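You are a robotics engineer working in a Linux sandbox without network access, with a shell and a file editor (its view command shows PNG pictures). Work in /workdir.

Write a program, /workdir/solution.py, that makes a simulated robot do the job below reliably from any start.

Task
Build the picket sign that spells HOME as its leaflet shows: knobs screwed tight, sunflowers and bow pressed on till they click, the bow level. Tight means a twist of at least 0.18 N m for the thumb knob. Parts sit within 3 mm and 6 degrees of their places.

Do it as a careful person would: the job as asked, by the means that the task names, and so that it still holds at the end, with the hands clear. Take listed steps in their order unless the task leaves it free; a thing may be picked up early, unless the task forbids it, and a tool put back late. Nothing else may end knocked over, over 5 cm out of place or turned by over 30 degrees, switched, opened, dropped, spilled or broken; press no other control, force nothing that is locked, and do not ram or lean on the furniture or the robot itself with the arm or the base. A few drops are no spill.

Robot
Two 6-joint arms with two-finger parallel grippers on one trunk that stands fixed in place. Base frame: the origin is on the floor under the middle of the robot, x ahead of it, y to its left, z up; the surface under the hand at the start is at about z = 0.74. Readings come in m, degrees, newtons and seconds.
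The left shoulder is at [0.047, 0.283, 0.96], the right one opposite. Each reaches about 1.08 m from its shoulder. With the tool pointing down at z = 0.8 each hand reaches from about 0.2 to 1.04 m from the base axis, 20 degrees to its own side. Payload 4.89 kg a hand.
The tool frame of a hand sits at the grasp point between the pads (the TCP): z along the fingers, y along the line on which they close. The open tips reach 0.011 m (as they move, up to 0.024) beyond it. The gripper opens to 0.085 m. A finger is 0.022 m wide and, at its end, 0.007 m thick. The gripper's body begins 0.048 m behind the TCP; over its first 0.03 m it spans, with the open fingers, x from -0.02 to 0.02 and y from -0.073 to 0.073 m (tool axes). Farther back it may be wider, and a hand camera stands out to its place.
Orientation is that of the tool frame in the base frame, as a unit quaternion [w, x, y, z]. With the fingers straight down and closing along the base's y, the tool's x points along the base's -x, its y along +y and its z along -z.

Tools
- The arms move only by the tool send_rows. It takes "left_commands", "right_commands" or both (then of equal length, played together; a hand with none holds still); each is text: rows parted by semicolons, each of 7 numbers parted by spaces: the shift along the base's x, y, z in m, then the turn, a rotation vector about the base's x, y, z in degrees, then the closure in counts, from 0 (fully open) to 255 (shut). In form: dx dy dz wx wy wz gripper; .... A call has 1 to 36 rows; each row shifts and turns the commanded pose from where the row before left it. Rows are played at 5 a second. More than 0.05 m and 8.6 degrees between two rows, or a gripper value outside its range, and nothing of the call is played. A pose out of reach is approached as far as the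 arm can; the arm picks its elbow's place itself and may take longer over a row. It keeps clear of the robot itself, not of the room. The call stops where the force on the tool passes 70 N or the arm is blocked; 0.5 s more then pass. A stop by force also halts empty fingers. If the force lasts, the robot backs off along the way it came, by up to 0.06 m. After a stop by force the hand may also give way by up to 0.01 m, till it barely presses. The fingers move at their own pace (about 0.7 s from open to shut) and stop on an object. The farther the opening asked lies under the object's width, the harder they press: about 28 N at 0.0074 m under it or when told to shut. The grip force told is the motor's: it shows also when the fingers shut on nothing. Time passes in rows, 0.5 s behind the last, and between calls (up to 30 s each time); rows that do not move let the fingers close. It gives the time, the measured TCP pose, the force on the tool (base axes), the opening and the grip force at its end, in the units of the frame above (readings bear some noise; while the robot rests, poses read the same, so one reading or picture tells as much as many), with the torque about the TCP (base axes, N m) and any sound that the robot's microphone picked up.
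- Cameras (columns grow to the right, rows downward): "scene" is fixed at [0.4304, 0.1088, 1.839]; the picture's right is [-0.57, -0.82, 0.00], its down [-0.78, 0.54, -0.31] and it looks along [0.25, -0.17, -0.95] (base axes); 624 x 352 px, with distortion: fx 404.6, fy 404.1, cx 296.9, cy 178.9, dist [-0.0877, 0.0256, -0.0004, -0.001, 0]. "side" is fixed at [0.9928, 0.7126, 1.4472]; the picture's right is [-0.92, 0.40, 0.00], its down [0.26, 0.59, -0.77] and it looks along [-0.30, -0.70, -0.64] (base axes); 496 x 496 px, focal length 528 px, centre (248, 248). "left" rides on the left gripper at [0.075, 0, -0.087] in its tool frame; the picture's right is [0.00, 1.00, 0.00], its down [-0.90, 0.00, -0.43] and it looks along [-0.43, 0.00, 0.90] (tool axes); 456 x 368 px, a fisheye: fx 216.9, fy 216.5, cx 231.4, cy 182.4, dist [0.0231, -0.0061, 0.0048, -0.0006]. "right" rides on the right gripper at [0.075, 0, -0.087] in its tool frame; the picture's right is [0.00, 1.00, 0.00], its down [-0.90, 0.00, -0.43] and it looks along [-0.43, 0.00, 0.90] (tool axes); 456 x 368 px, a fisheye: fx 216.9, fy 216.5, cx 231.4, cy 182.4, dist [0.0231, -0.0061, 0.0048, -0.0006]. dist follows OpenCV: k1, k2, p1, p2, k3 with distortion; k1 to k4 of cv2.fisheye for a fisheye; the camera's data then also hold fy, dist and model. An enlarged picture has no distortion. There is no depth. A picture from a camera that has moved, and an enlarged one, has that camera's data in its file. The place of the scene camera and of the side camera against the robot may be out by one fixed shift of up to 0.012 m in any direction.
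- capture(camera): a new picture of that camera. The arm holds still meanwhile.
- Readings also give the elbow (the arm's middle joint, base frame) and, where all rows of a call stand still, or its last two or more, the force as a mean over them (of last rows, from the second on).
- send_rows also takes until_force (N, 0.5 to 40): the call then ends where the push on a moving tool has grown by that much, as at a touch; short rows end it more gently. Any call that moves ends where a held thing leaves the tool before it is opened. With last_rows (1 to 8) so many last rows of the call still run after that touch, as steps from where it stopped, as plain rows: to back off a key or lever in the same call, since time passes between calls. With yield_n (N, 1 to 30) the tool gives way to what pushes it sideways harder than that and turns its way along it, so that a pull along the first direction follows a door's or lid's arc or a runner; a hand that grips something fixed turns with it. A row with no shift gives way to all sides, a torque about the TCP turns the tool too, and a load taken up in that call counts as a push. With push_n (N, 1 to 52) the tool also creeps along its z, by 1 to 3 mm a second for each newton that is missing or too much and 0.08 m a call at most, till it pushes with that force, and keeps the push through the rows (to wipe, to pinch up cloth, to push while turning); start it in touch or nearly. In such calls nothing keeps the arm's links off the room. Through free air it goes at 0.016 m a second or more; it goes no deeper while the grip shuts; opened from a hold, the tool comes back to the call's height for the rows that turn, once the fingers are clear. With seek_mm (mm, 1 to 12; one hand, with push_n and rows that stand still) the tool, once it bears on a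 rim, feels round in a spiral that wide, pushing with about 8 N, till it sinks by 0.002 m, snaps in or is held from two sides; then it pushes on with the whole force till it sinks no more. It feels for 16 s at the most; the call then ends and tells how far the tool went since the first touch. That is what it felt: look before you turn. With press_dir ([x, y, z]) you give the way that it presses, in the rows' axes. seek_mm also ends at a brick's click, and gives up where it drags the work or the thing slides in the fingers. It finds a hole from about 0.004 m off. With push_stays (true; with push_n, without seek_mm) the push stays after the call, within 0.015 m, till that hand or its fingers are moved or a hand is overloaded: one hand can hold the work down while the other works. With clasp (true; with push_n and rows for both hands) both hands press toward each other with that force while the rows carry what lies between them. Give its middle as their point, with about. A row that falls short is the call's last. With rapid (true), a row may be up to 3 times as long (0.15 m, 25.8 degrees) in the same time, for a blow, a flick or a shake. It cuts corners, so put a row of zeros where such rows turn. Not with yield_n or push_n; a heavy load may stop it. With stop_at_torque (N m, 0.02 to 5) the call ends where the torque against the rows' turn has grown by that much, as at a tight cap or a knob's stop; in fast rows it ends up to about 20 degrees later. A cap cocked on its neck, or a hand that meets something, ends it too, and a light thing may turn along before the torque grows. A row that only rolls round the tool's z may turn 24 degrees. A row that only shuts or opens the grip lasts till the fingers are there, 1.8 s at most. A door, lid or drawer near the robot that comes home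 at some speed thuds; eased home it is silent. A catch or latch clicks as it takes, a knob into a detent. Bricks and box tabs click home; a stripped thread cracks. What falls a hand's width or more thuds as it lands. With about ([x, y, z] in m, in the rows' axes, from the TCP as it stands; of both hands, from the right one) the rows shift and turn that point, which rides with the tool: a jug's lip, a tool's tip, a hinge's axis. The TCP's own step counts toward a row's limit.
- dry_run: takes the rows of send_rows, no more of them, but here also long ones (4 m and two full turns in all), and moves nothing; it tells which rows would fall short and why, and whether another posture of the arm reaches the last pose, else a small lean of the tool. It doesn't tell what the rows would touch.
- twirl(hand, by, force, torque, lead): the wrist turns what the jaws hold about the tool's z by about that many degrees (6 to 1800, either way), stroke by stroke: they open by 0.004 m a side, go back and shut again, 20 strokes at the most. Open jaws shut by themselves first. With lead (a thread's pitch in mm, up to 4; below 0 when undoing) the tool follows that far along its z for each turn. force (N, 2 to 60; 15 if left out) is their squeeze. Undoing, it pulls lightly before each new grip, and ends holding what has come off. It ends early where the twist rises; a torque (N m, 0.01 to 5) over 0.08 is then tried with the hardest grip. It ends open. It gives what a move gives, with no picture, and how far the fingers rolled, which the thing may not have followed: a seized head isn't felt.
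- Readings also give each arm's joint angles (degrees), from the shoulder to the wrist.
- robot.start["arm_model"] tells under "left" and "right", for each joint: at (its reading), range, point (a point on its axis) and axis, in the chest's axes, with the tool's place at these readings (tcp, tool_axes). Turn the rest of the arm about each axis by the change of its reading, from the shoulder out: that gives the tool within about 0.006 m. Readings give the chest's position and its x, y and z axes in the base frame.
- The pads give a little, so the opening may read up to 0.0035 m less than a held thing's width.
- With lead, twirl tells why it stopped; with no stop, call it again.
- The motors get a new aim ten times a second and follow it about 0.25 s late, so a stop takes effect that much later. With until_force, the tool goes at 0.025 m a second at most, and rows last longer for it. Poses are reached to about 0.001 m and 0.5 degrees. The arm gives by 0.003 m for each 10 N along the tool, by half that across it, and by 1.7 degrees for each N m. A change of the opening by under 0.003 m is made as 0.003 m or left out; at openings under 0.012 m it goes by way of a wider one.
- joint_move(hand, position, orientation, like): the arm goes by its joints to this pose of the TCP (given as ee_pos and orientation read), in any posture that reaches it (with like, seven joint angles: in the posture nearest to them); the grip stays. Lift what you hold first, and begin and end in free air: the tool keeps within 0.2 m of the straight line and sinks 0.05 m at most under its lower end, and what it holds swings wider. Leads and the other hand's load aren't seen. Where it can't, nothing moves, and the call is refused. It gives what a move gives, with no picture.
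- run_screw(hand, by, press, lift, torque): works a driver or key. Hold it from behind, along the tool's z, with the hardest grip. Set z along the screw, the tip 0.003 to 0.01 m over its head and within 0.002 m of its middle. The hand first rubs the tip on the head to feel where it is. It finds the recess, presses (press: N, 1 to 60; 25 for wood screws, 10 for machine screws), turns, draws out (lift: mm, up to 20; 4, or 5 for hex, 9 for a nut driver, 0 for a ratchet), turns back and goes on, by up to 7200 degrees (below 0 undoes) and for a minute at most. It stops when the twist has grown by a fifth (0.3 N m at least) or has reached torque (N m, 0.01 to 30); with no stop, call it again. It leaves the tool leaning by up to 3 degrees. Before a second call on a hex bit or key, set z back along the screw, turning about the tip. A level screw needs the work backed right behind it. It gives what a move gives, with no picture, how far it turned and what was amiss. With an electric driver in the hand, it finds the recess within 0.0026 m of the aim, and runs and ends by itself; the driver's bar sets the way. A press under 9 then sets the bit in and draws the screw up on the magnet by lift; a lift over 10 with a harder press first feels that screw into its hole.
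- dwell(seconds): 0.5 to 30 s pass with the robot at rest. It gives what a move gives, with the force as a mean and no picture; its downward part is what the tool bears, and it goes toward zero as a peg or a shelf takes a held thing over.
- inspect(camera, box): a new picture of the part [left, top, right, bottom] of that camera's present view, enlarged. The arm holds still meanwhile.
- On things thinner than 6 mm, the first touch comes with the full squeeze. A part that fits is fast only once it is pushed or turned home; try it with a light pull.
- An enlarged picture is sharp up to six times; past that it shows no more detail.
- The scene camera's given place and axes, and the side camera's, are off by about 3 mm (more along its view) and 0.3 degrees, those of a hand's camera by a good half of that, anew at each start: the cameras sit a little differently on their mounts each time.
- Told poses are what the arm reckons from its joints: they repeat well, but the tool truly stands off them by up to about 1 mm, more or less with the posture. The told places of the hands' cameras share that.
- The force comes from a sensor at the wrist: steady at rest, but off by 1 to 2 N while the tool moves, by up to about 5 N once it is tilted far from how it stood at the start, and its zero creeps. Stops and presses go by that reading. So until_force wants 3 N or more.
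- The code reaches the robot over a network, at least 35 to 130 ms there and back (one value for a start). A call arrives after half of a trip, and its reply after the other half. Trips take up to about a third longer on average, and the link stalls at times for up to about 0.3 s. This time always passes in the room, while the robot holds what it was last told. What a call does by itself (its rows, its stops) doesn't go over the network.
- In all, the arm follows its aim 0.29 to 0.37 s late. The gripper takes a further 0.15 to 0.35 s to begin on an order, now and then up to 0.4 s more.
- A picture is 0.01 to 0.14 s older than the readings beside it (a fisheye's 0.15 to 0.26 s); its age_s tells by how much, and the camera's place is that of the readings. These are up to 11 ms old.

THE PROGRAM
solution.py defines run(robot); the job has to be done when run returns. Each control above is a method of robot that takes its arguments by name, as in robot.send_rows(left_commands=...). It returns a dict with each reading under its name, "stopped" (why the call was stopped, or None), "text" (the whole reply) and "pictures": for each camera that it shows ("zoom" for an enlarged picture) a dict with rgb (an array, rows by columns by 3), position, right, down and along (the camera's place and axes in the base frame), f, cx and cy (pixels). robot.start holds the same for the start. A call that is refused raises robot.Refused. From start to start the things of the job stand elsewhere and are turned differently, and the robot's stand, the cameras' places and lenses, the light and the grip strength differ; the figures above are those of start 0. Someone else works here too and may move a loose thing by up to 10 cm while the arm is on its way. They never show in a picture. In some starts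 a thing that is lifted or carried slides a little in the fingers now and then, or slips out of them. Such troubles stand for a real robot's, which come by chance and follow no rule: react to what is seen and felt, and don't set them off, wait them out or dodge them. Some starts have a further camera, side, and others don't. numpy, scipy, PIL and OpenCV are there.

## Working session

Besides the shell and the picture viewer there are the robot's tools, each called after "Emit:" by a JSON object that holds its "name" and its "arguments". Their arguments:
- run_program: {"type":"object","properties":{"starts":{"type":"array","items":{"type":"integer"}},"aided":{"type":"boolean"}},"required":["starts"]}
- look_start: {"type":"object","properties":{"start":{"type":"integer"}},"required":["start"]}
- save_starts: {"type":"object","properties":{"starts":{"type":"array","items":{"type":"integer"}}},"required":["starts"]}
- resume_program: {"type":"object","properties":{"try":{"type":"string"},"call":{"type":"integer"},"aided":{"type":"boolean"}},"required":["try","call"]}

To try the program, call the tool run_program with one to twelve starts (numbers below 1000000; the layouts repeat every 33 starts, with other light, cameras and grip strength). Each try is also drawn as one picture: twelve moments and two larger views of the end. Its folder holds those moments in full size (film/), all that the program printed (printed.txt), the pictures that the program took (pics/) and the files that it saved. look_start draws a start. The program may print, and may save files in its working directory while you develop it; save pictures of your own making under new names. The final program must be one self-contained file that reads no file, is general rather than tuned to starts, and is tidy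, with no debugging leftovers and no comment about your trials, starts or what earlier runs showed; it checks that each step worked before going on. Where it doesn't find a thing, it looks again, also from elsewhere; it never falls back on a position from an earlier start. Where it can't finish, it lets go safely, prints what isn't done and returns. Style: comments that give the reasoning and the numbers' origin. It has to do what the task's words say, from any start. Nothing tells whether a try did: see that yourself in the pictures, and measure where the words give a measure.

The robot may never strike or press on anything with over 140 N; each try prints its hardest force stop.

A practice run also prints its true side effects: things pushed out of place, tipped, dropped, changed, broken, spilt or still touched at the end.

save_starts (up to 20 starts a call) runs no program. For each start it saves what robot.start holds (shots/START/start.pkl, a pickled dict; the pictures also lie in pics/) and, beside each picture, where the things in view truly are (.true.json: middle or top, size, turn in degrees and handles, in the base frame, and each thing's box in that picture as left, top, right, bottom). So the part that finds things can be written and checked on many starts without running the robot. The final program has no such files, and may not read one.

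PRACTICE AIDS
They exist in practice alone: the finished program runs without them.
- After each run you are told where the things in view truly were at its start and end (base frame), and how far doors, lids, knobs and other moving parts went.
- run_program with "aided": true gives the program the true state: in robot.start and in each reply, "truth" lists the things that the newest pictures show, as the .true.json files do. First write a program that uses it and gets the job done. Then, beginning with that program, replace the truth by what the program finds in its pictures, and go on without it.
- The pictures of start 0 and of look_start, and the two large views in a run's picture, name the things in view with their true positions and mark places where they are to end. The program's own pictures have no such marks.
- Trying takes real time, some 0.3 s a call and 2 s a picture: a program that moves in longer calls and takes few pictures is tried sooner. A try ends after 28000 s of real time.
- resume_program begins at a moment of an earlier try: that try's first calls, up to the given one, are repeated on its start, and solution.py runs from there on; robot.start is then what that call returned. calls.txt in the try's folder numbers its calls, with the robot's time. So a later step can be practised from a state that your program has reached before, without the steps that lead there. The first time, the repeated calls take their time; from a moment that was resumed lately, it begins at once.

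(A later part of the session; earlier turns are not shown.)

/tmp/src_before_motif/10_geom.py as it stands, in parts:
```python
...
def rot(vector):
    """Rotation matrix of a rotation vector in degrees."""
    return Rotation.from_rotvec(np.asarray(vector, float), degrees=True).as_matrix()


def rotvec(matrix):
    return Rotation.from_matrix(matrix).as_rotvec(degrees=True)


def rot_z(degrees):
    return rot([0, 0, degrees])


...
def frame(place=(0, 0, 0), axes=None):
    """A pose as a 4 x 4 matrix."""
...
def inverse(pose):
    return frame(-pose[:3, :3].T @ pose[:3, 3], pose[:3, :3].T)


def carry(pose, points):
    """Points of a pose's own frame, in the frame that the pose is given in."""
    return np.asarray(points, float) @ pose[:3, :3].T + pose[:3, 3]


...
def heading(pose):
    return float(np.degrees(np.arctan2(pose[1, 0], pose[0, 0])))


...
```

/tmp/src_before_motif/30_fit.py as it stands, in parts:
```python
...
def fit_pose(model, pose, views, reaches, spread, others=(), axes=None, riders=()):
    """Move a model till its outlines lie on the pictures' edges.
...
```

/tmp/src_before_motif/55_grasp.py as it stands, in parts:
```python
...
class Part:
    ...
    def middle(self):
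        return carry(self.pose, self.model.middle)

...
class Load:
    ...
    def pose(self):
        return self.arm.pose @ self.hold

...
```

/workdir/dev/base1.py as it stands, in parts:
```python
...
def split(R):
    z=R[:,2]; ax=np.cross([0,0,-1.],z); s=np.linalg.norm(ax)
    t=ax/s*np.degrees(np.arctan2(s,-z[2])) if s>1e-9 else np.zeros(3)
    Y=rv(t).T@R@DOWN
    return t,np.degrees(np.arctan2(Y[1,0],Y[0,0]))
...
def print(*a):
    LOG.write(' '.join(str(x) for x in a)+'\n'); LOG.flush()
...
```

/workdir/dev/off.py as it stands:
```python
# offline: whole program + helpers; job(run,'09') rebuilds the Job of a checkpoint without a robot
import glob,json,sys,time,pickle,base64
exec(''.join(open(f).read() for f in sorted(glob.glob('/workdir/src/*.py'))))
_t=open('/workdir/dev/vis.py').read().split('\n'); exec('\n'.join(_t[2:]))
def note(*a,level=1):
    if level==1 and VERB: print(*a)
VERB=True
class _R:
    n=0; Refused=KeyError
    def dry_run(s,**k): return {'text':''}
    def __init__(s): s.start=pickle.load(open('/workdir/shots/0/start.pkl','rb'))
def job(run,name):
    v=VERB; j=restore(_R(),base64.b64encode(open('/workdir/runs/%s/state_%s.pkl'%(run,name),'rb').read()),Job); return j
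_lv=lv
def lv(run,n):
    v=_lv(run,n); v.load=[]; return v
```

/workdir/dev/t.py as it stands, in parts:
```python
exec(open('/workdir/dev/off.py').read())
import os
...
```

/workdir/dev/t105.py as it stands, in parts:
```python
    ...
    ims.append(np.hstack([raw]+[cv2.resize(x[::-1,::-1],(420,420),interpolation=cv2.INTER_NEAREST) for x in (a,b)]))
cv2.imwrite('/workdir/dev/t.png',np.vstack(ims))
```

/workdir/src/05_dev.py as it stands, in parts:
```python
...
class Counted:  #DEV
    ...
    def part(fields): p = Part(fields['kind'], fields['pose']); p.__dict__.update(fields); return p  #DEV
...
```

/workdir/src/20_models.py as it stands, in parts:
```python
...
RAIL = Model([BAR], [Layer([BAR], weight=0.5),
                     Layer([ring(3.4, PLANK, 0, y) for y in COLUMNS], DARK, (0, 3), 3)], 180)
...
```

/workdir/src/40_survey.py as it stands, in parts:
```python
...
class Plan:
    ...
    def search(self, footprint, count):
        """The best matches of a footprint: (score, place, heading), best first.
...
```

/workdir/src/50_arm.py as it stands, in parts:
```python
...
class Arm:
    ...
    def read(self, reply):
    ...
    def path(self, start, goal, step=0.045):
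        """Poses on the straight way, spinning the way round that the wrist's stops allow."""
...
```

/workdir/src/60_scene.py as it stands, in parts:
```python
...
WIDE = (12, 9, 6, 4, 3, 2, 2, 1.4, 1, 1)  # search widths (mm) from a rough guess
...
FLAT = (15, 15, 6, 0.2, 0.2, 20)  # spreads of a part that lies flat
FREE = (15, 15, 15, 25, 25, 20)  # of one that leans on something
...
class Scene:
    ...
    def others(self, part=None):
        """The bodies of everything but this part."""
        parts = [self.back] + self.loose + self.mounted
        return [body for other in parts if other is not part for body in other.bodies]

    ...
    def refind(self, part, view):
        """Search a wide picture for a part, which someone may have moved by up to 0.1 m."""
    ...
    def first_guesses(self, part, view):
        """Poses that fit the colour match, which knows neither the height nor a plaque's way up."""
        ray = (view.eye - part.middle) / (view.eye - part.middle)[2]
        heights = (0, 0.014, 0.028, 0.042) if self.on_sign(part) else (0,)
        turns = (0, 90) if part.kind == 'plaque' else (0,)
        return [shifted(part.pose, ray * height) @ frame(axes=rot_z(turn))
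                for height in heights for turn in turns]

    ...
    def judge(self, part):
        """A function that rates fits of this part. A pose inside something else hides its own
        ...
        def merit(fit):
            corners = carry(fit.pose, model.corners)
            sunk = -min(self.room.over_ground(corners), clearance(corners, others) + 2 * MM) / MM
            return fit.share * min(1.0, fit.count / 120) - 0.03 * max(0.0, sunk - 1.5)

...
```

```bash
cd /workdir; grep -c "TEST DROP" runs/028*/log.txt; for s in 99 109 108 110 104 106; do echo "=== $s"; n=$(grep -n "^STEP" runs/028_start$s/log.txt | tail -1 | cut -d: -f1); tail -n +$n runs/028_start$s/log.txt | grep -v "shows\|flat\|letters\|TRACE\|File\|~\|\^\|stock" | cut -c1-170 | head -24; done
```

```text
runs/028_start102/log.txt:10
runs/028_start104/log.txt:12
runs/028_start105/log.txt:10
runs/028_start106/log.txt:8
runs/028_start108/log.txt:3
runs/028_start109/log.txt:7
runs/028_start110/log.txt:3
runs/028_start99/log.txt:6
=== 99
STEP 14 H (0, 99.0, 9.0) t 1814.7
    refind [(0.87, [3.0, -3.0], 120.0, 'plaque')]
  located H [876.6 279.1 748.8] tilt 14.2 head -58.51 share 0.91 views 230 
  plan direct left (0, 50, 0, [-0.0, -0.0, 0.0]) pitch 0 open 66 cost 1.0 goal [686.   86.5 772. ] tilt 0.0 head -0.84
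    refit [876.4 279.2 748.9] tilt 14.2 head -58.50
    refit [876.4 279.2 748.9] tilt 14.2 head -58.52
    gripped 0.0499 hold [-0.2  0.2 27.4] tilt 179.8 head 179.63
    in hand 235 shift [ 0.06 -0.04 -0.2 ] turn [0.18 0.01 0.79] share 0.95 w 0.0499
    TEST DROP [39.2  39.89 55.02]
    DROPPED at [725.2 125.3 826.9] tilt 0.0 head -0.77 1857.3
    refind [(0.97, [3.0, 54.0], 170.0, 'plaque')]
  located plaque [729.1 181.5 751.7] tilt 0.0 head 172.66 share 0.85 views 236 
  MISS 1
    refind [(0.98, [-1.0, -1.0], 170.0, 'plaque')]
  located plaque [728.9 181.6 751.6] tilt 0.0 head 172.64 share 0.88 views 239 
  MISS 2
    refind [(0.98, [-1.0, 0.0], 170.0, 'plaque')]
  located plaque [728.8 181.4 751.4] tilt 0.2 head 172.56 share 0.78 views 248 
  MISS 3
    refind [(0.97, [0.0, 0.0], 170.0, 'plaque')]
  located plaque [728.8 181.6 751.6] tilt 0.1 head 172.72 share 0.85 views 251 
  MISS 4
    refind [(0.98, [-1.0, -1.0], 170.0, 'plaque')]
  located plaque [729.2 181.6 751.7] tilt 0.1 head 172.56 share 0.84 views 260 
=== 109
STEP 17 E (0, -99.0, 9.0) t 2044.5
    refind [(0.87, [-2.0, -0.0], 0.0, 'plaque')]
  located E [ 849.3 -284.2  749.1] tilt 0.1 head 179.31 share 0.87 views 279 
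  plan direct right (180, 50, 0, [0.0, 0.0, 0.0]) pitch 0 open 66 cost 2.7 goal [ 685.5 -114.2  772. ] tilt 0.0 head -0.37
    refit [ 849.4 -284.1  749.2] tilt 0.3 head 179.25
    refit [ 849.4 -284.1  749.2] tilt 0.4 head 179.21
    gripped 0.05 hold [ 0.4 -0.4 26.5] tilt 179.9 head -0.24
    in hand 284 shift [ 0.08 -0.07 -0.14] turn [-0.17  0.04  0.09] share 0.95 w 0.05
    TEST DROP [ 44.36 -46.05  56.98]
    DROPPED at [ 730.5 -159.5  828.5] tilt 0.5 head -0.65 2077.0
    refind [(0.99, [12.0, -56.0], 10.0, 'plaque')]
  located plaque [ 742.5 -215.5  751.2] tilt 0.2 head 11.61 share 0.87 views 285 
  MISS 1
    refind [(0.99, [0.0, 0.0], 10.0, 'plaque')]
  located plaque [ 742.8 -215.4  751.2] tilt 0.1 head 11.57 share 0.87 views 288 
  MISS 2
    refind [(0.99, [2.0, 0.0], 10.0, 'plaque')]
  located plaque [ 742.4 -215.3  751.6] tilt 0.2 head 11.75 share 0.92 views 297 
  MISS 3
    refind [(0.98, [0.0, -1.0], 10.0, 'plaque')]
  located plaque [ 742.5 -215.4  751.6] tilt 0.2 head 11.57 share 0.87 views 300 
  MISS 4
    refind [(0.98, [2.0, 0.0], 10.0, 'plaque')]
  located plaque [ 742.6 -215.4  751.3] tilt 0.1 head 11.53 share 0.89 views 309 
=== 108
STEP 5 rail (-62.0, 0, 9.0) t 485.9
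    refind [(0.83, [-2.0, -2.0], -2.0, 'rail')]
  located rail [497.3 -65.2 757.4] tilt 0.1 head 0.09 share 0.45 views 102 
  plan direct left (270, 26, 0, [0.0, 0.0, 0.0]) pitch 0 open 42 cost 1.3 goal [575.4 -65.2 772. ] tilt 0.0 head -0.11
    refit [497.2 -65.2 757.6] tilt 0.1 head 0.05
    refit [497.2 -65.2 757.5] tilt 0.2 head 0.04
    gripped 0.026 hold [-0.3 -0.  25.9] tilt 179.8 head 89.87
    in hand 107 shift [ 0.33 -0.2  -0.01] turn [-0.    0.15  0.03] share 0.43 w 0.026
    TEST DROP [-39.96   0.01  42.  ]
    DROPPED at [535.1 -64.7 814.4] tilt 0.2 head 0.02 513.2
    refind [(0.83, [-20.0, -0.0], 2.0, 'rail')]
  located rail [518.  -64.9 754.6] tilt 0.1 head 0.05 share 0.17 views 108 NOT THERE
  MISS 1
    refind [(0.82, [-2.0, -0.0], -2.0, 'rail')]
  located rail [516.4 -66.3 751.2] tilt 0.1 head -0.04 share 0.25 views 111 
  plan direct right (90, 26, 0, [-0.0, 0.0, 0.0]) pitch 0 open 42 cost 4.8 goal [575.4 -65.2 772. ] tilt 0.0 head -0.11
    refit [516.4 -65.5 751.2] tilt 0.2 head -0.09
    BLOCKED 0.017213223354487172 True
    refind [(0.81, [-0.0, -0.0], -2.0, 'rail')]
  located rail [516.7 -63.8 752.1] tilt 0.1 head -0.49 share 0.22 views 115 
  plan direct left (90, 26, -15, [-0.0, 0.0, 0.0]) pitch 0 open 42 cost 5.2 goal [575.4 -65.2 772. ] tilt 0.0 head -0.11
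    refit [518.4 -64.2 754.2] tilt 0.2 head -0.02
    BLOCKED 0.014077200704380772 True
    refind [(0.83, [-3.0, -2.0], 2.0, 'rail')]
=== 110
STEP 5 rail (-62.0, 0, 9.0) t 731.4
    refind [(0.86, [-0.0, -0.0], 2.0, 'rail')]
  located rail [597.2 -65.2 756.8] tilt 0.1 head 0.16 share 0.37 views 132 
  plan direct left (270, 26, 0, [-0.0, -0.0, 0.0]) pitch 0 open 42 cost 1.3 goal [677.6 -68.  772. ] tilt 0.0 head -0.30
    refit [597.  -65.1 756.9] tilt 0.2 head 0.13
    refit [597.  -65.1 757. ] tilt 0.2 head 0.13
    gripped 0.0259 hold [-0.   0.1 25.9] tilt 179.8 head 89.87
    in hand 137 shift [ 0.36  0.05 -0.19] turn [-0.01  0.13  0.2 ] share 0.40 w 0.0259
    TEST DROP [-38.62   1.49  42.  ]
    DROPPED at [638.6 -66.6 813.9] tilt 0.4 head -0.07 766.9
    refind [(0.86, [-21.0, -0.0], 2.0, 'rail')]
  located rail [620.9 -67.  753.8] tilt 0.2 head 0.41 share 0.16 views 138 NOT THERE
  MISS 1
    refind [(0.84, [-3.0, -0.0], 2.0, 'rail')]
  located rail [620.7 -66.9 753.5] tilt 0.1 head 0.21 share 0.16 views 141 
  plan direct left (270, 26, 0, [-0.0, 0.0, 0.0]) pitch 0 open 34 cost 5.8 goal [677.6 -68.  772. ] tilt 0.0 head -0.30
    refit [620.9 -66.8 753.9] tilt 0.2 head 0.14
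    BLOCKED 0.009905973791019288 True
    refind [(0.84, [-3.0, -0.0], 2.0, 'rail')]
  located rail [621.  -66.8 753.9] tilt 0.2 head 0.32 share 0.20 views 145 
  plan direct left (270, 26, -66, [-0.0, -0.0, 0.0]) pitch 0 open 34 cost 8.1 goal [677.6 -68.  772. ] tilt 0.0 head -0.30
    refit [621.2 -66.8 754.2] tilt 0.3 head 0.19
    BLOCKED 0.014149937044044714 True
    refind [(0.85, [-5.0, -0.0], 2.0, 'rail')]
=== 104
STEP 18 bow (18.0, 33.0, 34.7) t 2316.7
    refind [(0.62, [-1.0, -1.0], 10.0, 'bow')]
      poses ['0.74@0', '0.70@2', '0.70@1', '0.70@2', '0.70@1', '0.45@179', '0.45@179']
  located bow [700.6 203.9 748.6] tilt 0.0 head 13.51 share 0.69 views 314 
  plan direct left (0, 46, 0, [0.0, 0.0, 0.0]) pitch 0 open 62 cost 0.1 goal [603.1  18.8 797.7] tilt 0.0 head -0.43
    refit [700.6 204.3 748.8] tilt 0.1 head 13.57
    refit [700.6 204.3 749.1] tilt 0.1 head 13.61
    gripped 0.046 hold [-0.1 -0.2 23. ] tilt 179.7 head -179.94
    in hand 319 shift [0.06 0.05 0.01] turn [-0.   -0.04  0.09] share 0.82 w 0.046
    TEST DROP [20.94 39.9  31.3 ]
    DROPPED at [623.5  59.  829.3] tilt 0.1 head -0.38 2354.8
    refind [(0.93, [5.0, -1.0], 0.0, 'bow')]
      poses ['0.69@0', '0.63@2', '0.63@2', '0.64@2', '0.63@2', '0.40@176', '0.40@176']
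      poses ['0.69@0', '0.63@2', '0.63@2', '0.64@2', '0.63@2', '0.40@176', '0.40@176']
  located bow [622.6  57.5 773.1] tilt 0.1 head -0.25 share 0.64 views 320 
  NO PLAN
    refind [(0.9, [5.0, 1.0], 0.0, 'bow')]
      poses ['0.69@0', '0.66@3', '0.67@3', '0.65@3', '0.66@3', '0.42@176', '0.41@176']
      poses ['0.69@0', '0.66@3', '0.67@3', '0.65@3', '0.66@3', '0.42@176', '0.41@176']
  located bow [622.7  57.8 772.5] tilt 0.1 head -0.34 share 0.64 views 323 
  NO PLAN
    refind [(0.89, [5.0, 1.0], 0.0, 'bow')]
      poses ['0.73@0', '0.69@2', '0.69@2', '0.71@3', '0.71@3', '0.45@176', '0.44@177']
  located bow [622.7  58.  772.9] tilt 0.1 head -0.24 share 0.68 views 326 
=== 106
STEP 18 bow (18.0, 33.0, 34.7) t 2067.3
    refind [(0.67, [2.0, 1.0], 140.0, 'bow')]
      poses ['0.83@0', '0.78@1', '0.78@1', '0.78@1', '0.78@1', '0.54@178', '0.55@178']
  located bow [820.2 210.4 748.7] tilt 0.1 head 139.07 share 0.78 views 296 
  plan direct left (180, 46, 0, [-0.0, 0.0, 0.0]) pitch 0 open 62 cost 0.2 goal [653.6  19.4 797.7] tilt 0.0 head 179.70
    refit [820.3 210.5 748.5] tilt 0.1 head 139.12
    refit [820.3 210.6 748.7] tilt 0.2 head 139.08
    gripped 0.046 hold [-0.3  0.5 23.4] tilt 179.9 head -0.19
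    in hand 301 shift [-0.32 -0.08  0.01] turn [ 0.07 -0.03 -0.89] share 0.79 w 0.046
    TEST DROP [ 2.33 -0.52 33.65]
    DROPPED at [656.9  17.8 831.8] tilt 0.3 head -179.49 2107.1
    refind [(0.94, [26.0, -1.0], 0.0, 'bow')]
      poses ['0.48@0', '0.67@41', '0.60@38', '0.83@139', '0.78@142', '0.66@41', '0.27@170']
      poses ['0.48@0', '0.86@136', '0.60@38', '0.83@139', '0.78@142', '0.66@41', '0.27@170']
  located bow [671.3  17.3 785.2] tilt 136.0 head 178.56 share 0.66 views 302 
  plan RESTAGE left (0, 46, 0, [-1.4, 0.0, -1.4]) pitch -110 open 62 cost 32.1 goal [536.6 227.  757.8] tilt 65.0 head -30.30
    refit [671.5  17.4 784.4] tilt 134.8 head 177.99
    BLOCKED 0.005695317488242288 True
    refind [(0.88, [5.0, -1.0], 0.0, 'bow')]
      poses ['0.50@0', '0.63@37', '0.84@142', '0.82@142', '0.84@143', '0.63@37', '0.34@160']
      poses ['0.50@0', '0.84@142', '0.82@142', '0.84@143', '0.67@37', '0.84@142', '0.34@160']
  located bow [671.6  16.9 786.3] tilt 141.5 head -177.46 share 0.64 views 306 
  plan RESTAGE left (180, 46, 0, [4.7, -0.0, -3.7]) pitch 110 open 62 cost 36.9 goal [536.6 227.  764.3] tilt 65.0 head -30.30
    MOVED
```

```bash
cd /workdir && sed -n '35,200p' src/55_grasp.py
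```

```text
# A pair of faces to take a part by, in mm and degrees. spins: the turns of the jaws that meet them
# (0 closes along the part's y); middle, tips: the heights of the faces' middle and of the finger
# tips; offsets: how far along the faces the grip may lie from the part's middle; pitch: how far the
# tool may lean about its closing line and still mount the part; aside: the shift in the tool's x
# and y by which the held part uncovers its place for the hand's camera; play: how far from their
# middle the 22 mm pads may take a small part.
Faces = collections.namedtuple('Faces', 'spins width middle tips offsets pitch aside cost play',
                               defaults=((0,), 0, (0, 0), 0, 0))


class Grip:
    """How a kind is held and put on, in mm.

    entry: how far over its place the part first meets what it goes onto.
    rest: how far over its place it stops under a light push, once it is on.
    """

    def __init__(self, faces, entry, rest=0):
        self.faces, self.entry, self.rest = faces, entry * MM, rest * MM


ALONG_Y, ALONG_X, EVERY_WAY = (0, 180), (90, 270), range(0, 360, 30)
STUB = PEG_TOP - 2 * PLANK  # what stands out of the rails
# A picket's boss offers less hold than its edges, but is free however the picket has fallen.
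PICKET_GRIP = Grip([Faces(ALONG_Y, 52, 5, 2.2, (0, -20, 20, -40, 40), pitch=20, aside=(0, 55)),
                    Faces(ALONG_Y, 15.6, 12.8, 10, aside=(0, 55), cost=2.5),
                    Faces(ALONG_X, 15.6, 12.8, 10, pitch=20, aside=(-45, 0), cost=2.5)], PEG_TOP)
GRIPS = {
    'white picket': PICKET_GRIP,
    'green picket': PICKET_GRIP,
    'rail': Grip([Faces(ALONG_X, 26, 5, 2.2, (0, -15, 15, -66, 66), pitch=30, aside=(0, 40))],
                 PEG_TOP - PLANK),
    'knob': Grip([Faces(EVERY_WAY, 27.2, 10.5, 4, play=6)], STUB, rest=6),
    'sunflower': Grip([Faces(EVERY_WAY, 37, 15, 7, pitch=10, play=6)], STUB, rest=1.6),
    'plaque': Grip([Faces(ALONG_Y, 50, 10, 6, (0, -10, 10), pitch=20, aside=(-40, 0)),
                    Faces(ALONG_X, 56, 10, 6, (0, -10, 10), pitch=20, aside=(-40, 0), cost=0.2)],
                   BOSS_TOP - PLANK),
    'bow': Grip([Faces(ALONG_Y, 46, 6, 2.2, pitch=10, play=6),
                 Faces(ALONG_X, 11.4, 6, 2.2, pitch=10, cost=0.2)], POST_TOP - POST_SHOULDER),
}
# The small parts may be found lying any way up. They right themselves from these leans (degrees),
# about two thirds of those at which their weight passes over the edge of their foot.
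TUMBLING = {'knob': 25, 'sunflower': 25, 'bow': 35}


class Grasp:
    """One way to hold a part. In the part's frame, tool is the tool's pose and centre the place
    between the pads; dodge shifts the fingers away from what the part lies on or beside."""

    def __init__(self, faces, spin, pitch, offset, dodge):
        self.name = spin, faces.width, offset, (dodge * 1000).round(1).tolist()  #DEV
        self.faces, self.spin, self.pitch, self.width = faces, spin, pitch, faces.width * MM
        self.centre = rot_z(spin) @ [offset * MM, 0, faces.middle * MM]
        self.cost = abs(offset) / 30 + np.linalg.norm(dodge) / (2 * MM)
        axes = rot_z(spin) @ rot([0, pitch, 0]) @ DOWN
        depth, lean = (faces.middle - faces.tips) * MM, np.radians(abs(pitch))
        if abs(pitch) <= 30:  # a leaning pad's corner mustn't come much lower than upright tips do
            dodge = dodge + UP * max(0.0, 9 * MM * np.sin(lean) - depth * (1 - np.cos(lean)))
        self.tool = frame(self.centre + dodge - axes[:, 2] * (tip_reach(self.width) - depth), axes)
        # The tips have to come within 1 mm of the faces' middle; slack is what they have to spare.
        self.slack = depth + dodge @ axes[:, 2] + 1 * MM


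def grasps_of(part, mounting):
    """The grasps that suit a part: those to mount it with, or all by which it can be moved."""
    up, small = part.pose[2, :3], part.kind in TUMBLING
    for faces in GRIPS[part.kind].faces:
        if mounting:
            pitches = range(-faces.pitch, faces.pitch + 1, 5)
        else:
            pitches = range(-180, 180, 10) if small else range(-30, 31, 10)
        for spin in faces.spins:
            dodges = [up * lift for lift in ((0, 2, 4, 6) if tilt(part.pose) > 3 else (0,))]
            if faces.play and not (mounting and part.kind == 'knob'):  # it turns on the tool's axis
                dodges += [np.cross(up, rot_z(spin)[:, 1]) * faces.play * side for side in (-1, 1)]
            for pitch, offset, dodge in itertools.product(pitches, faces.offsets, dodges):
                yield Grasp(faces, spin, pitch, offset, dodge * MM)


@functools.lru_cache(maxsize=None)
def hand_cloud(opening_mm):
    """Points on the fingers, the gripper's body, the camera and the wrist, in the tool frame."""
    solids = gripper_solids(opening_mm * MM) + [
        prism(oblong(20, 100, -25, 25), -76, -135), prism(oblong(-55, 55, -55, 55), -140, -300)]
    points = []
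    for solid in solids:
        faces = np.sort(ConvexHull(solid.corners).simplices)
        for edge in {pair for face in faces for pair in itertools.combinations(face, 2)}:
            a, b = solid.corners[list(edge)]
            count = int(np.linalg.norm(a - b) / max(0.004, solid.radius / 5)) + 2
            points.append(np.linspace(a, b, count))
    return np.unique(np.vstack(points).round(5), axis=0)


def clearance(points, bodies):
    """The least distance from the points to the (solid, pose) bodies, up to 30 mm."""
    least = 0.03
    for solid, pose in bodies:
        near = np.linalg.norm(points - carry(pose, solid.middle), axis=1) < solid.radius + least
        if near.any():
            least = min(least, solid.gap(carry(inverse(pose), points[near])).min())
    return least


def hand_at(pose, opening):
    return carry(pose, hand_cloud(round(opening / MM)))


def alike(pose, model):
    """The poses in which a part looks the same as in this one."""
    return [pose @ frame(axes=rot_z(turn)) for turn in range(0, 360, model.period or 30)]


def turn_between(a, b):
    return np.linalg.norm(rotvec(a[:3, :3] @ b[:3, :3].T))


def nearest_alike(pose, model, other):
    """Of the poses that look like this one, that which is turned most like the other."""
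    if model.period == ROUND:
        return frame(pose[:3, 3], rot(swing(other[:3, 2], pose[:3, 2])) @ other[:3, :3])
    return min(alike(pose, model), key=lambda turned: turn_between(turned, other))


def lean_of(tool):
    return angle(tool[:3, 2], -UP)


class Carry:
    """A plan to bring a part somewhere: the arm, its grasp, how far the jaws open round the part,
    and the part's pose at the end."""

    def __init__(self, arm, grasp, opening, goal, cost):
        self.arm, self.grasp, self.opening, self.goal, self.cost = arm, grasp, opening, goal, cost


class Load:
    """A part in an arm's jaws; hold is its pose in the tool frame, origin where it lay."""

    def __init__(self, arm, part, grasp, hold):
        self.arm, self.part, self.grasp, self.hold = arm, part, grasp, hold
        self.width, self.origin = arm.opening, part.pose

    @property
    def pose(self):
        return self.arm.pose @ self.hold

    def tool_for(self, pose):
        return pose @ inverse(self.hold)
```

```bash
cd /workdir && cat > dev/pics.py <<'E'
exec(open('/workdir/dev/off.py').read())
ims=[]
for a in sys.argv[1:]:
    run,ns=a.split(':')
    for n in ns.split(','):
        v=lv(run,int(n)); im=cv2.resize(v.rgb.astype(np.uint8)[:,:,::-1],(400,400)).copy(); cv2.putText(im,run[4:]+':'+n,(4,16),0,0.5,(255,0,255),1); ims.append(im)
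while len(ims)%4: ims.append(ims[0]*0)
cv2.imwrite('/workdir/dev/t.png',np.vstack([np.hstack(ims[i:i+4]) for i in range(0,len(ims),4)]))
E
python3 dev/pics.py 028_start99:237,238 028_start109:286,287 028_start108:109,110 028_start110:139,140 028_start104:321,322 028_start106:303,304
```

```text
(no output)
```

View /workdir/dev/t.png

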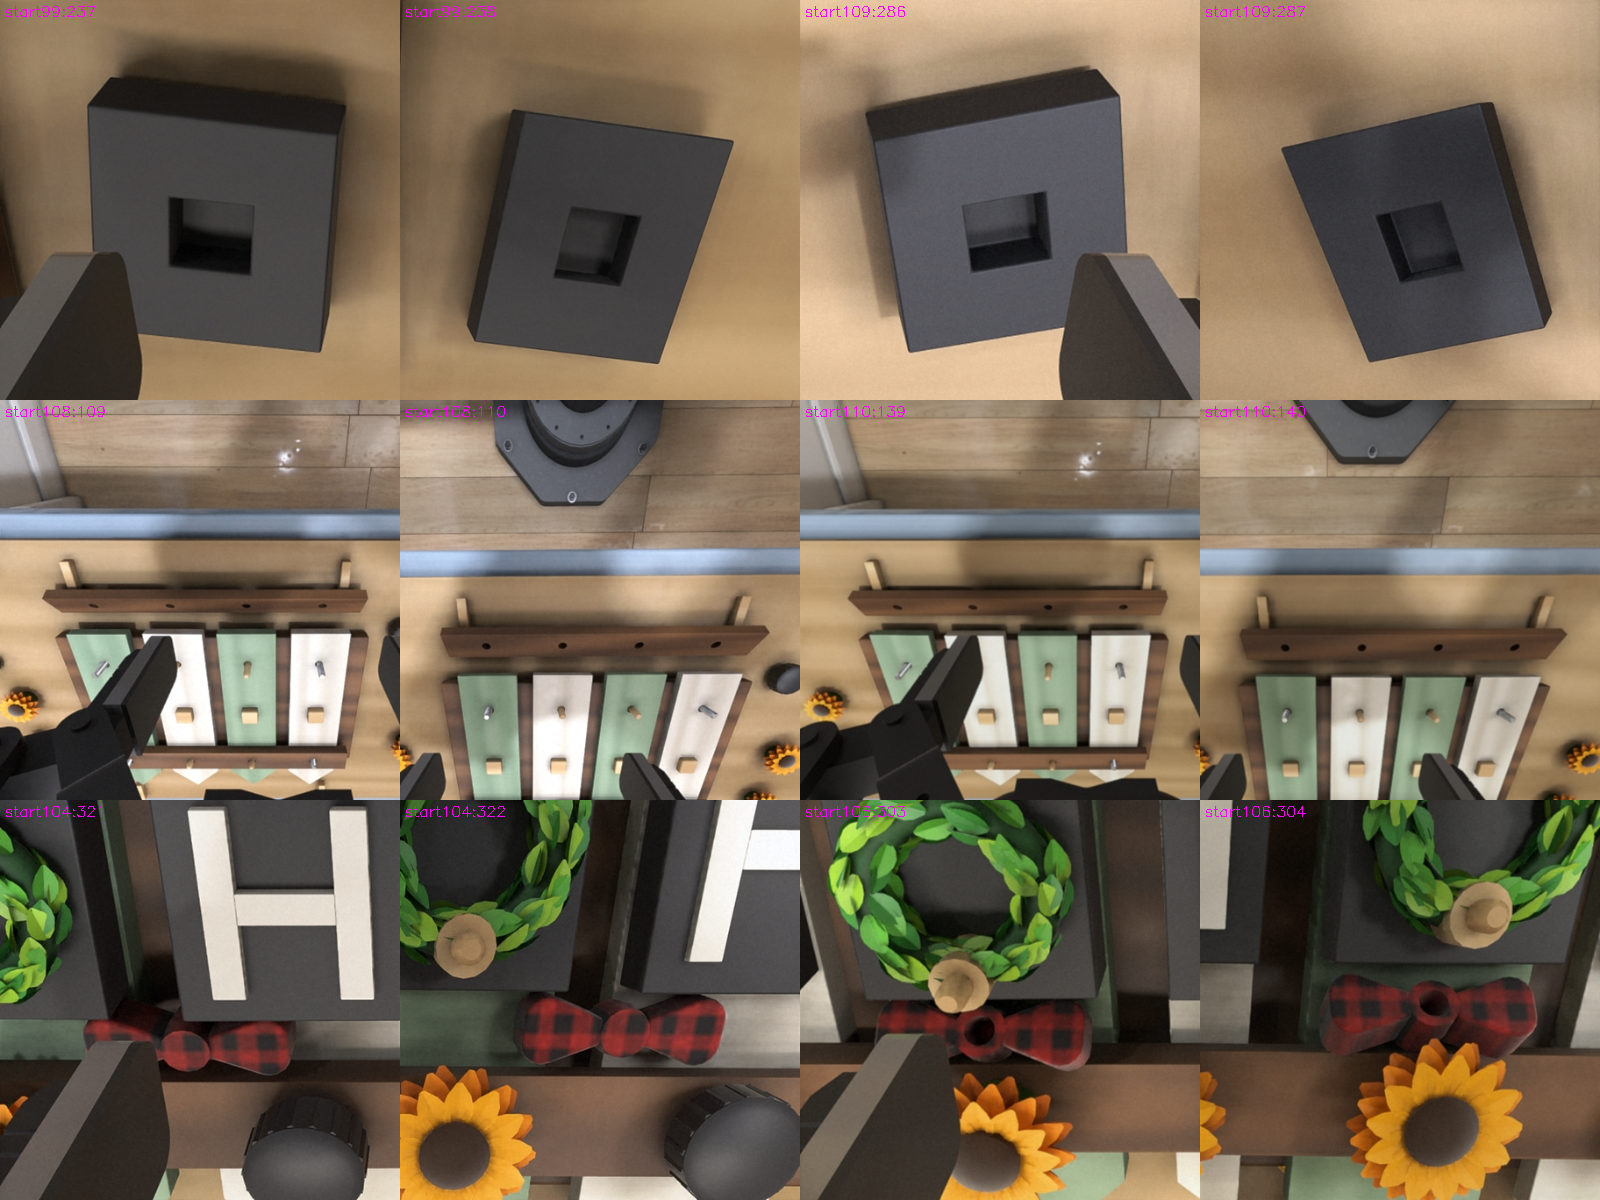

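```bash
cd /workdir && python3 - <<'E'
import glob,re,collections
import numpy as np
rows=[];nr=0
for f in sorted(glob.glob('runs/0[12]*_start*/log.txt')):
    run=f.split('/')[1]
    if int(run[:3])<14 or run[:3]=='028': continue
    txt=open(f).read(); nr+=txt.count('STEP ')/19
    ch=re.split(r'^STEP (\d+) ',txt,flags=re.M)
    for k,c in zip(ch[1::2],ch[2::2]):
        name=c.split(' (')[0]
        for m in re.finditer(r'DROPPED at \[(.*?)\]',c):
            p=np.array(m.group(1).split(),float)
            g=re.findall(r'plan (\w+).*goal \[(.*?)\]',c[:m.start()])
            if not g: continue
            goal=np.array(g[-1][1].split(),float)
            loc=re.search(r'located \S+( picket)? \[(.*?)\] tilt (\S+)',c[m.end():])
            rows.append((name.split()[-1] if name not in 'H M E wreath'.split() else 'plaque',np.linalg.norm((p-goal)[:2]),p[2]-goal[2],float(loc.group(3)) if loc else -1,float(loc.group(2).split()[2]) if loc else -1,run,g[-1][0]))
print('runs',nr,'drops',len(rows))
for kind in sorted({r[0] for r in rows}):
    rs=sorted([r for r in rows if r[0]==kind],key=lambda r:r[1])
    print(kind,len(rs),' '.join('%.0f/%.0f(t%.0f z%.0f)'%r[1:5] for r in rs))
E
```

```text
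runs 73.21052631578947 drops 58
knob 2 0/52(t0 z781) 76/-2(t0 z749)
picket 29 0/61(t3 z755) 1/6(t0 z763) 54/71(t11 z757) 55/71(t0 z764) 69/70(t14 z766) 108/79(t8 z766) 120/66(t1 z769) 130/79(t32 z763) 134/64(t1 z768) 135/66(t23 z759) 151/33(t14 z765) 176/60(t4 z762) 180/67(t4 z755) 189/59(t0 z758) 190/58(t0 z757) 203/58(t7 z762) 203/31(t0 z757) 214/66(t12 z757) 245/79(t0 z757) 246/63(t4 z757) 272/25(t0 z758) 272/23(t0 z757) 272/20(t0 z757) 272/25(t0 z758) 273/24(t0 z758) 273/23(t0 z757) 273/25(t0 z758) 290/31(t0 z757) 291/23(t0 z758)
plaque 15 1/19(t0 z750) 7/7(t0 z773) 25/57(t23 z764) 67/57(t0 z750) 114/55(t0 z749) 146/58(t0 z749) 154/58(t0 z749) 158/66(t0 z749) 181/57(t0 z749) 211/56(t0 z749) 256/67(t0 z740) 278/56(t0 z749) 319/67(t0 z749) 332/64(t11 z747) 375/7(t0 z749)
rail 9 1/29(t0 z772) 78/10(t0 z757) 78/9(t0 z757) 101/16(t0 z758) 101/15(t0 z757) 101/15(t0 z757) 101/16(t-1 z-1) 101/15(t0 z757) 102/14(t0 z757)
sunflower 3 52/49(t177 z770) 98/79(t167 z772) 203/80(t54 z747)
```

```bash
cd /workdir && cat > dev/roll.py <<'E'
exec(open('/workdir/dev/off.py').read())
import re,os
VERB=False
cases=[('028_start108',5,108,[0.518,-0.065]),('028_start108',5,111,[0.518,-0.065]),('028_start108',5,115,[0.518,-0.065]),('028_start110',5,138,[0.62,-0.067]),('028_start110',5,141,[0.62,-0.067]),('028_start110',5,145,[0.62,-0.067])]
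for r in sorted(glob.glob('/workdir/runs/027_*'))[:int(sys.argv[1])]:
    for k,c in zip(*[iter(re.split(r'^STEP (\d+) ',open(r+'/log.txt').read(),flags=re.M)[1:])]*2):
        if k in '45':
            m=re.search(r'located rail \[(.*?)\].*views (\d+)',c); cases.append((os.path.basename(r),int(k),int(m.group(2)),np.array(m.group(1).split(),float)[:2]/1000))
for run,k,n,xy in cases:
    j=job(run,'%02d'%k); part=min([p for p in j.loose if p.kind=='rail'],key=lambda p:np.linalg.norm(p.middle[:2]-xy))
    vs=[lv(run,n+i) for i in range(3)]
    part.pose[:2,3]=xy; j.refind(part,vs[0]); merit=j.judge(part); others=j.others(part)
    g=j.first_guesses(part,vs[0]); mid=frame(RAIL.middle); out=[]
    flat=max((fit_pose(RAIL,x,vs,WIDE,FLAT,others) for x in g),key=merit)
    for roll in (-90,-45,-22,0,22,45):
        f=max((fit_pose(RAIL,x@mid@frame(axes=rot([0,roll,0]))@inverse(mid),vs,WIDE,FREE[:4]+(S,20),others) for x in g[:1]+[flat.pose] for S in (3,)),key=merit)
        out.append('%.2f@%3.0f z%.0f'%(merit(f),rotvec(rot_z(-heading(f.pose))@f.pose[:3,:3])[1],carry(f.pose,RAIL.corners)[:,2].min()*1000))
    print(run,n,'flat %.2f'%merit(flat),' | '.join(out),flush=True)
E
python3 dev/roll.py 8; sed -n '/^def contour/,/^def fit_pose/p' src/30_fit.py
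```

```text
028_start108 108 flat 0.17 0.24@-87 z753 | -0.02@-50 z737 | 0.01@-17 z734 | 0.54@ 33 z750 | 0.54@ 34 z750 | 0.53@ 34 z749
028_start108 111 flat 0.25 0.20@-83 z753 | 0.07@-43 z735 | 0.27@-22 z745 | 0.68@ 33 z749 | 0.68@ 34 z749 | 0.68@ 34 z749
028_start108 115 flat 0.24 0.18@-79 z752 | 0.08@-42 z732 | 0.22@-13 z746 | 0.32@ 28 z749 | 0.54@ 33 z749 | 0.55@ 33 z749
028_start110 138 flat 0.17 -0.44@-69 z718 | -0.05@-45 z740 | 0.47@ 25 z749 | 0.50@ 26 z749 | 0.49@ 29 z749 | 0.46@ 30 z749
028_start110 141 flat 0.16 0.30@-87 z753 | 0.13@-40 z741 | 0.23@-10 z746 | 0.66@ 27 z749 | 0.66@ 27 z749 | 0.66@ 27 z749
028_start110 145 flat 0.19 0.26@-85 z752 | 0.09@-37 z739 | 0.17@ -6 z743 | 0.65@ 27 z748 | 0.65@ 27 z748 | 0.65@ 27 z748
027_start100 73 flat 0.40 0.28@-53 z750 | 0.25@-35 z751 | 0.42@-13 z754 | 0.44@ -4 z756 | 0.38@  1 z757 | 0.31@  8 z755
027_start100 85 flat 0.36 0.25@-55 z750 | 0.22@-41 z750 | 0.37@ -1 z757 | 0.35@  1 z757 | 0.30@  6 z756 | 0.22@ 18 z754
027_start101 73 flat 0.52 0.43@-82 z753 | 0.39@-52 z749 | 0.52@  1 z757 | 0.51@  2 z757 | 0.52@ 19 z749 | 0.49@ 20 z747
027_start101 85 flat 0.38 0.20@-84 z768 | 0.24@-48 z750 | 0.38@  0 z758 | 0.36@  2 z757 | 0.33@  5 z756 | 0.23@ 20 z754
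027_start103 66 flat 0.43 0.45@-52 z750 | 0.46@-45 z750 | 0.41@-31 z752 | 0.45@ -1 z757 | 0.41@  2 z756 | 0.44@ 21 z754
027_start103 78 flat 0.39 -0.12@-69 z729 | 0.23@-34 z752 | 0.38@ -0 z757 | 0.38@  1 z756 | 0.36@  4 z756 | 0.29@ 10 z754
027_start105 75 flat 0.56 0.35@-50 z750 | 0.52@-37 z750 | 0.52@-35 z751 | 0.57@ -1 z756 | 0.56@ -0 z757 | 0.53@  2 z756
027_start105 87 flat 0.43 0.22@-81 z758 | 0.31@-13 z754 | 0.44@ -3 z756 | 0.44@ -1 z756 | 0.42@  1 z756 | 0.35@  5 z755
027_start107 66 flat 0.30 0.33@-48 z733 | 0.28@-40 z742 | 0.30@-21 z745 | 0.40@  5 z785 | 0.62@ 22 z754 | 0.63@ 23 z757
027_start107 78 flat 0.40 0.24@-79 z752 | 0.26@-35 z751 | 0.32@-13 z754 | 0.39@  1 z757 | 0.37@  3 z756 | 0.23@ 20 z753
027_start79 78 flat 0.29 0.26@-56 z749 | 0.25@-38 z751 | 0.36@-16 z754 | 0.38@ -8 z756 | 0.28@  2 z757 | 0.20@ 21 z752
027_start79 90 flat 0.37 0.20@-86 z771 | 0.24@-47 z751 | 0.37@ -1 z757 | 0.36@  1 z756 | 0.34@  4 z756 | 0.21@ 20 z753
027_start80 66 flat 0.51 0.33@-79 z761 | 0.33@-31 z751 | 0.59@ -5 z756 | 0.57@ -5 z756 | 0.52@ -1 z756 | 0.49@  2 z756
027_start80 78 flat 0.44 0.37@-85 z765 | 0.28@-24 z752 | 0.47@ -4 z756 | 0.47@ -2 z757 | 0.44@ -0 z757 | 0.40@  3 z757
027_start81 66 flat 0.50 0.48@-79 z752 | 0.39@-51 z750 | 0.40@-25 z752 | 0.51@ -1 z757 | 0.49@  0 z757 | 0.60@ 21 z755
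027_start81 78 flat 0.42 -0.06@-70 z731 | 0.30@-19 z753 | 0.45@ -3 z757 | 0.43@ -1 z757 | 0.41@  0 z757 | 0.37@  3 z757
def contour(view, layer, pose, others):
    """Visible points of a layer's outline, with their normals."""
    points, normals = [], []
    for shape in layer.shapes:
        if isinstance(shape, Solid):
            world = carry(pose, shape.corners)
            hull = cv2.convexHull(view.project(world).astype(np.float32), returnPoints=False)
            on, normal = along_loop(view, world[hull[:, 0]], 4)
            siblings = [(other, pose) for other in layer.shapes if other is not shape]
            free = ~view.blocked(on, siblings, 9, 0.2 * MM)
        else:
            on, normal = along_loop(view, carry(pose, shape), 4)
            free = np.full(len(on), (view.eye - on[0]) @ pose[:3, 2] > 0)
        points.append(on[free])
        normals.append(normal[free])
    points, normals = np.vstack(points), np.vstack(normals)
    seen = view.inside(view.project(points), 4) & (view.local(points)[:, 2] > 0.02)
    seen &= ~view.blocked(points, view.gripper, 9 if layer.shade is None else 0.995)
    seen &= ~view.blocked(points, others)
    seen &= ~view.blocked(points, [(solid, pose) for solid in layer.hidden_by], 0.995, 0)
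    return points[seen], normals[seen]


def belonging(colours, inner, outer):
    """For each colour, the chance that it is the part's and not the surroundings', judged by
    histograms of the colours just inside and just outside the present outline."""
    cells = np.minimum(np.sqrt(np.maximum(colours, 0)) * 1.5, 23).astype(int) @ [576, 24, 1]
    counts = []
    for chosen in (cells[:, inner], cells[:, outer]):
        count = np.bincount(chosen.ravel(), minlength=24 ** 3).reshape(24, 24, 24) / chosen.size
        counts.append(gaussian_filter(count, 0.6).ravel()[cells] + 1e-6)
    return counts[0] / (counts[0] + counts[1])


def find_edges(view, layer, points, normals, reach):
    """Search along each normal, up to reach metres, for the layer's edge.

    Returns the edges' offsets in metres and a weight that is 0 where there is no edge.
    """
    scale = view.focal[0] / view.local(points)[:, 2]
    step = max(1.0, float(np.median(scale)) * reach / 10)
    span = int(np.ceil(max(2.0, np.median(scale) * reach / step)))
    offsets = np.arange(-span - 5, span + 6)
    pixels = view.project(points)[:, None] + normals[:, None] * (offsets * step)[:, None]
    colours = view.colours(pixels, 0.6 * step)
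    change = (colours[:, 2:] - colours[:, :-2]) / 2
    floor = 25 + (colours[:, 2:] + colours[:, :-2]).mean(2) / 2
    if layer.shade is None:
        strength = np.linalg.norm(change, axis=2) / np.sqrt(floor * 150)
        own = belonging(colours, offsets < -0.3 * span - 1, offsets > 0.3 * span + 1)
        sums = np.cumsum(own, 1) / 4
        drop = 2 * sums[:, 4:-5] - sums[:, :-9] - sums[:, 9:] - own[:, 5:-4] / 4 + own[:, 9:] / 4
        fitting = np.clip(drop[:, :2 * span + 1], 0.03, 1)
    else:
        strength = np.maximum(0, -change @ layer.shade) / np.sqrt(floor * 150)
        fitting = 1.0
    before, here, after = (strength[:, 3 + i:4 + i + 2 * span] for i in range(3))
    nearness = np.exp(-0.5 * (offsets[5:-5] / span) ** 2)
    merit = np.sqrt(np.minimum(here, 0.25)) * fitting * nearness
    merit *= (here >= before) & (here > after) & (here > 0.012)
    rows, best = np.arange(len(points)), merit.argmax(1)
    low, top, high = before[rows, best], here[rows, best], after[rows, best]
    between = 0.5 * (high - low) / np.maximum(2 * top - low - high, 1e-6)
    found = (best - span + np.clip(between, -0.5, 0.5)) * step / scale
    return found, np.minimum(merit[rows, best] / nearness[best] / 0.2, 1) * (merit[rows, best] > 0)


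def edge_equations(view, model, pose, reach, others):
    """Per outline point: its place, the direction in which a shift of it is seen, the shift
    that would bring it on the edge, and that edge's weight."""
    found = [(np.zeros((0, 3)), np.zeros((0, 3)), np.zeros(0), np.zeros(0))]
    for layer in model.layers:
        if not layer.reach[0] <= reach <= layer.reach[1]:
            continue
        points, normals = contour(view, layer, pose, others)
        if len(points) < 4:
            continue
        offsets, weights = find_edges(view, layer, points, normals, reach)
        local = view.local(points)
        slant = -(normals * local[:, :2]).sum(1) / local[:, 2]
        directions = np.c_[normals, slant] @ view.camera[:3, :3].T
        found.append((points, directions, offsets, weights * layer.weight))
    return [np.concatenate(column) for column in zip(*found)]


def robust(offsets, weights, reach):
    """Cauchy weights over the variance of one edge point (0.4 mm, as neighbours err alike)."""
    return weights / (1 + (offsets / (0.25 * reach)) ** 2) / max(0.4 * MM, 0.25 * reach) ** 2


class Fit:
    """A fitted pose; share is the part of the visible outline that lies on an edge."""

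    def __init__(self, pose, share, count):
        self.pose, self.share, self.count = pose, share, count


def fit_pose(model, pose, views, reaches, spread, others=(), axes=None, riders=()):
```

```bash
cd /workdir && awk '/^STEP 4/{f=1} /^STEP 5/{f=0} f' runs/027_start107/log.txt | cut -c1-170 | head -30; python3 dev/pics.py 027_start107:67,68 027_start81:67,68
```

```text
STEP 4 rail (62.0, 0, 9.0) t 304.2
    refind [(0.62, [-0.0, -0.0], -2.0)]
      flat 0.68 [950.  -64.8 756.7] tilt 0.4 head -0.05 free 0.71 [950.  -64.7 756.7] tilt 1.6 head -0.08
      shows 67 covered 0.96 share 0.74
      shows 68 covered 0.95 share 0.79
  located rail [950.  -64.8 756.7] tilt 0.4 head -0.05 share 0.68 views 66 
  plan direct right (90, 26, -66, [-0.0, -0.0, 0.0]) pitch -15 open 42 cost 6.4 goal [849.6 -65.5 772. ] tilt 0.0 head -0.31
      shows 69 covered 1.00 share 0.56
    refit [949.9 -64.8 756.9] tilt 0.7 head 0.07
      shows 70 covered 0.99 share 0.38
    refit [949.9 -64.8 756.9] tilt 1.1 head 0.09
    gripped 0.026 hold [-61.5   0.2  44.7] tilt 165.0 head -89.86
    in hand 71 shift [ 0.02 -0.28 -0.2 ] turn [ 0.04 -0.1   0.31] share 0.49 w 0.026
    sign [72] [-0.43  0.2   0.08] turn 0.07 share 0.75 323
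    in hand 73 shift [ 0.17  0.07 -0.23] turn [ 0.06  0.23 -0.02] share 0.79 w 0.026
    host 74 [ 0.31 -0.13  0.  ] share 0.86 77 
    down: height 0.4 off [ 0.28 -0.69] force [ 0.2 -0.3  0.3] True 
    sign [75] [0.3  0.23 0.05] turn -0.00 share 0.75 734
    check 76 [-0.04 -1.6 ] turn -0.04 shares [0.6]
checkpoint 05 call 233
```

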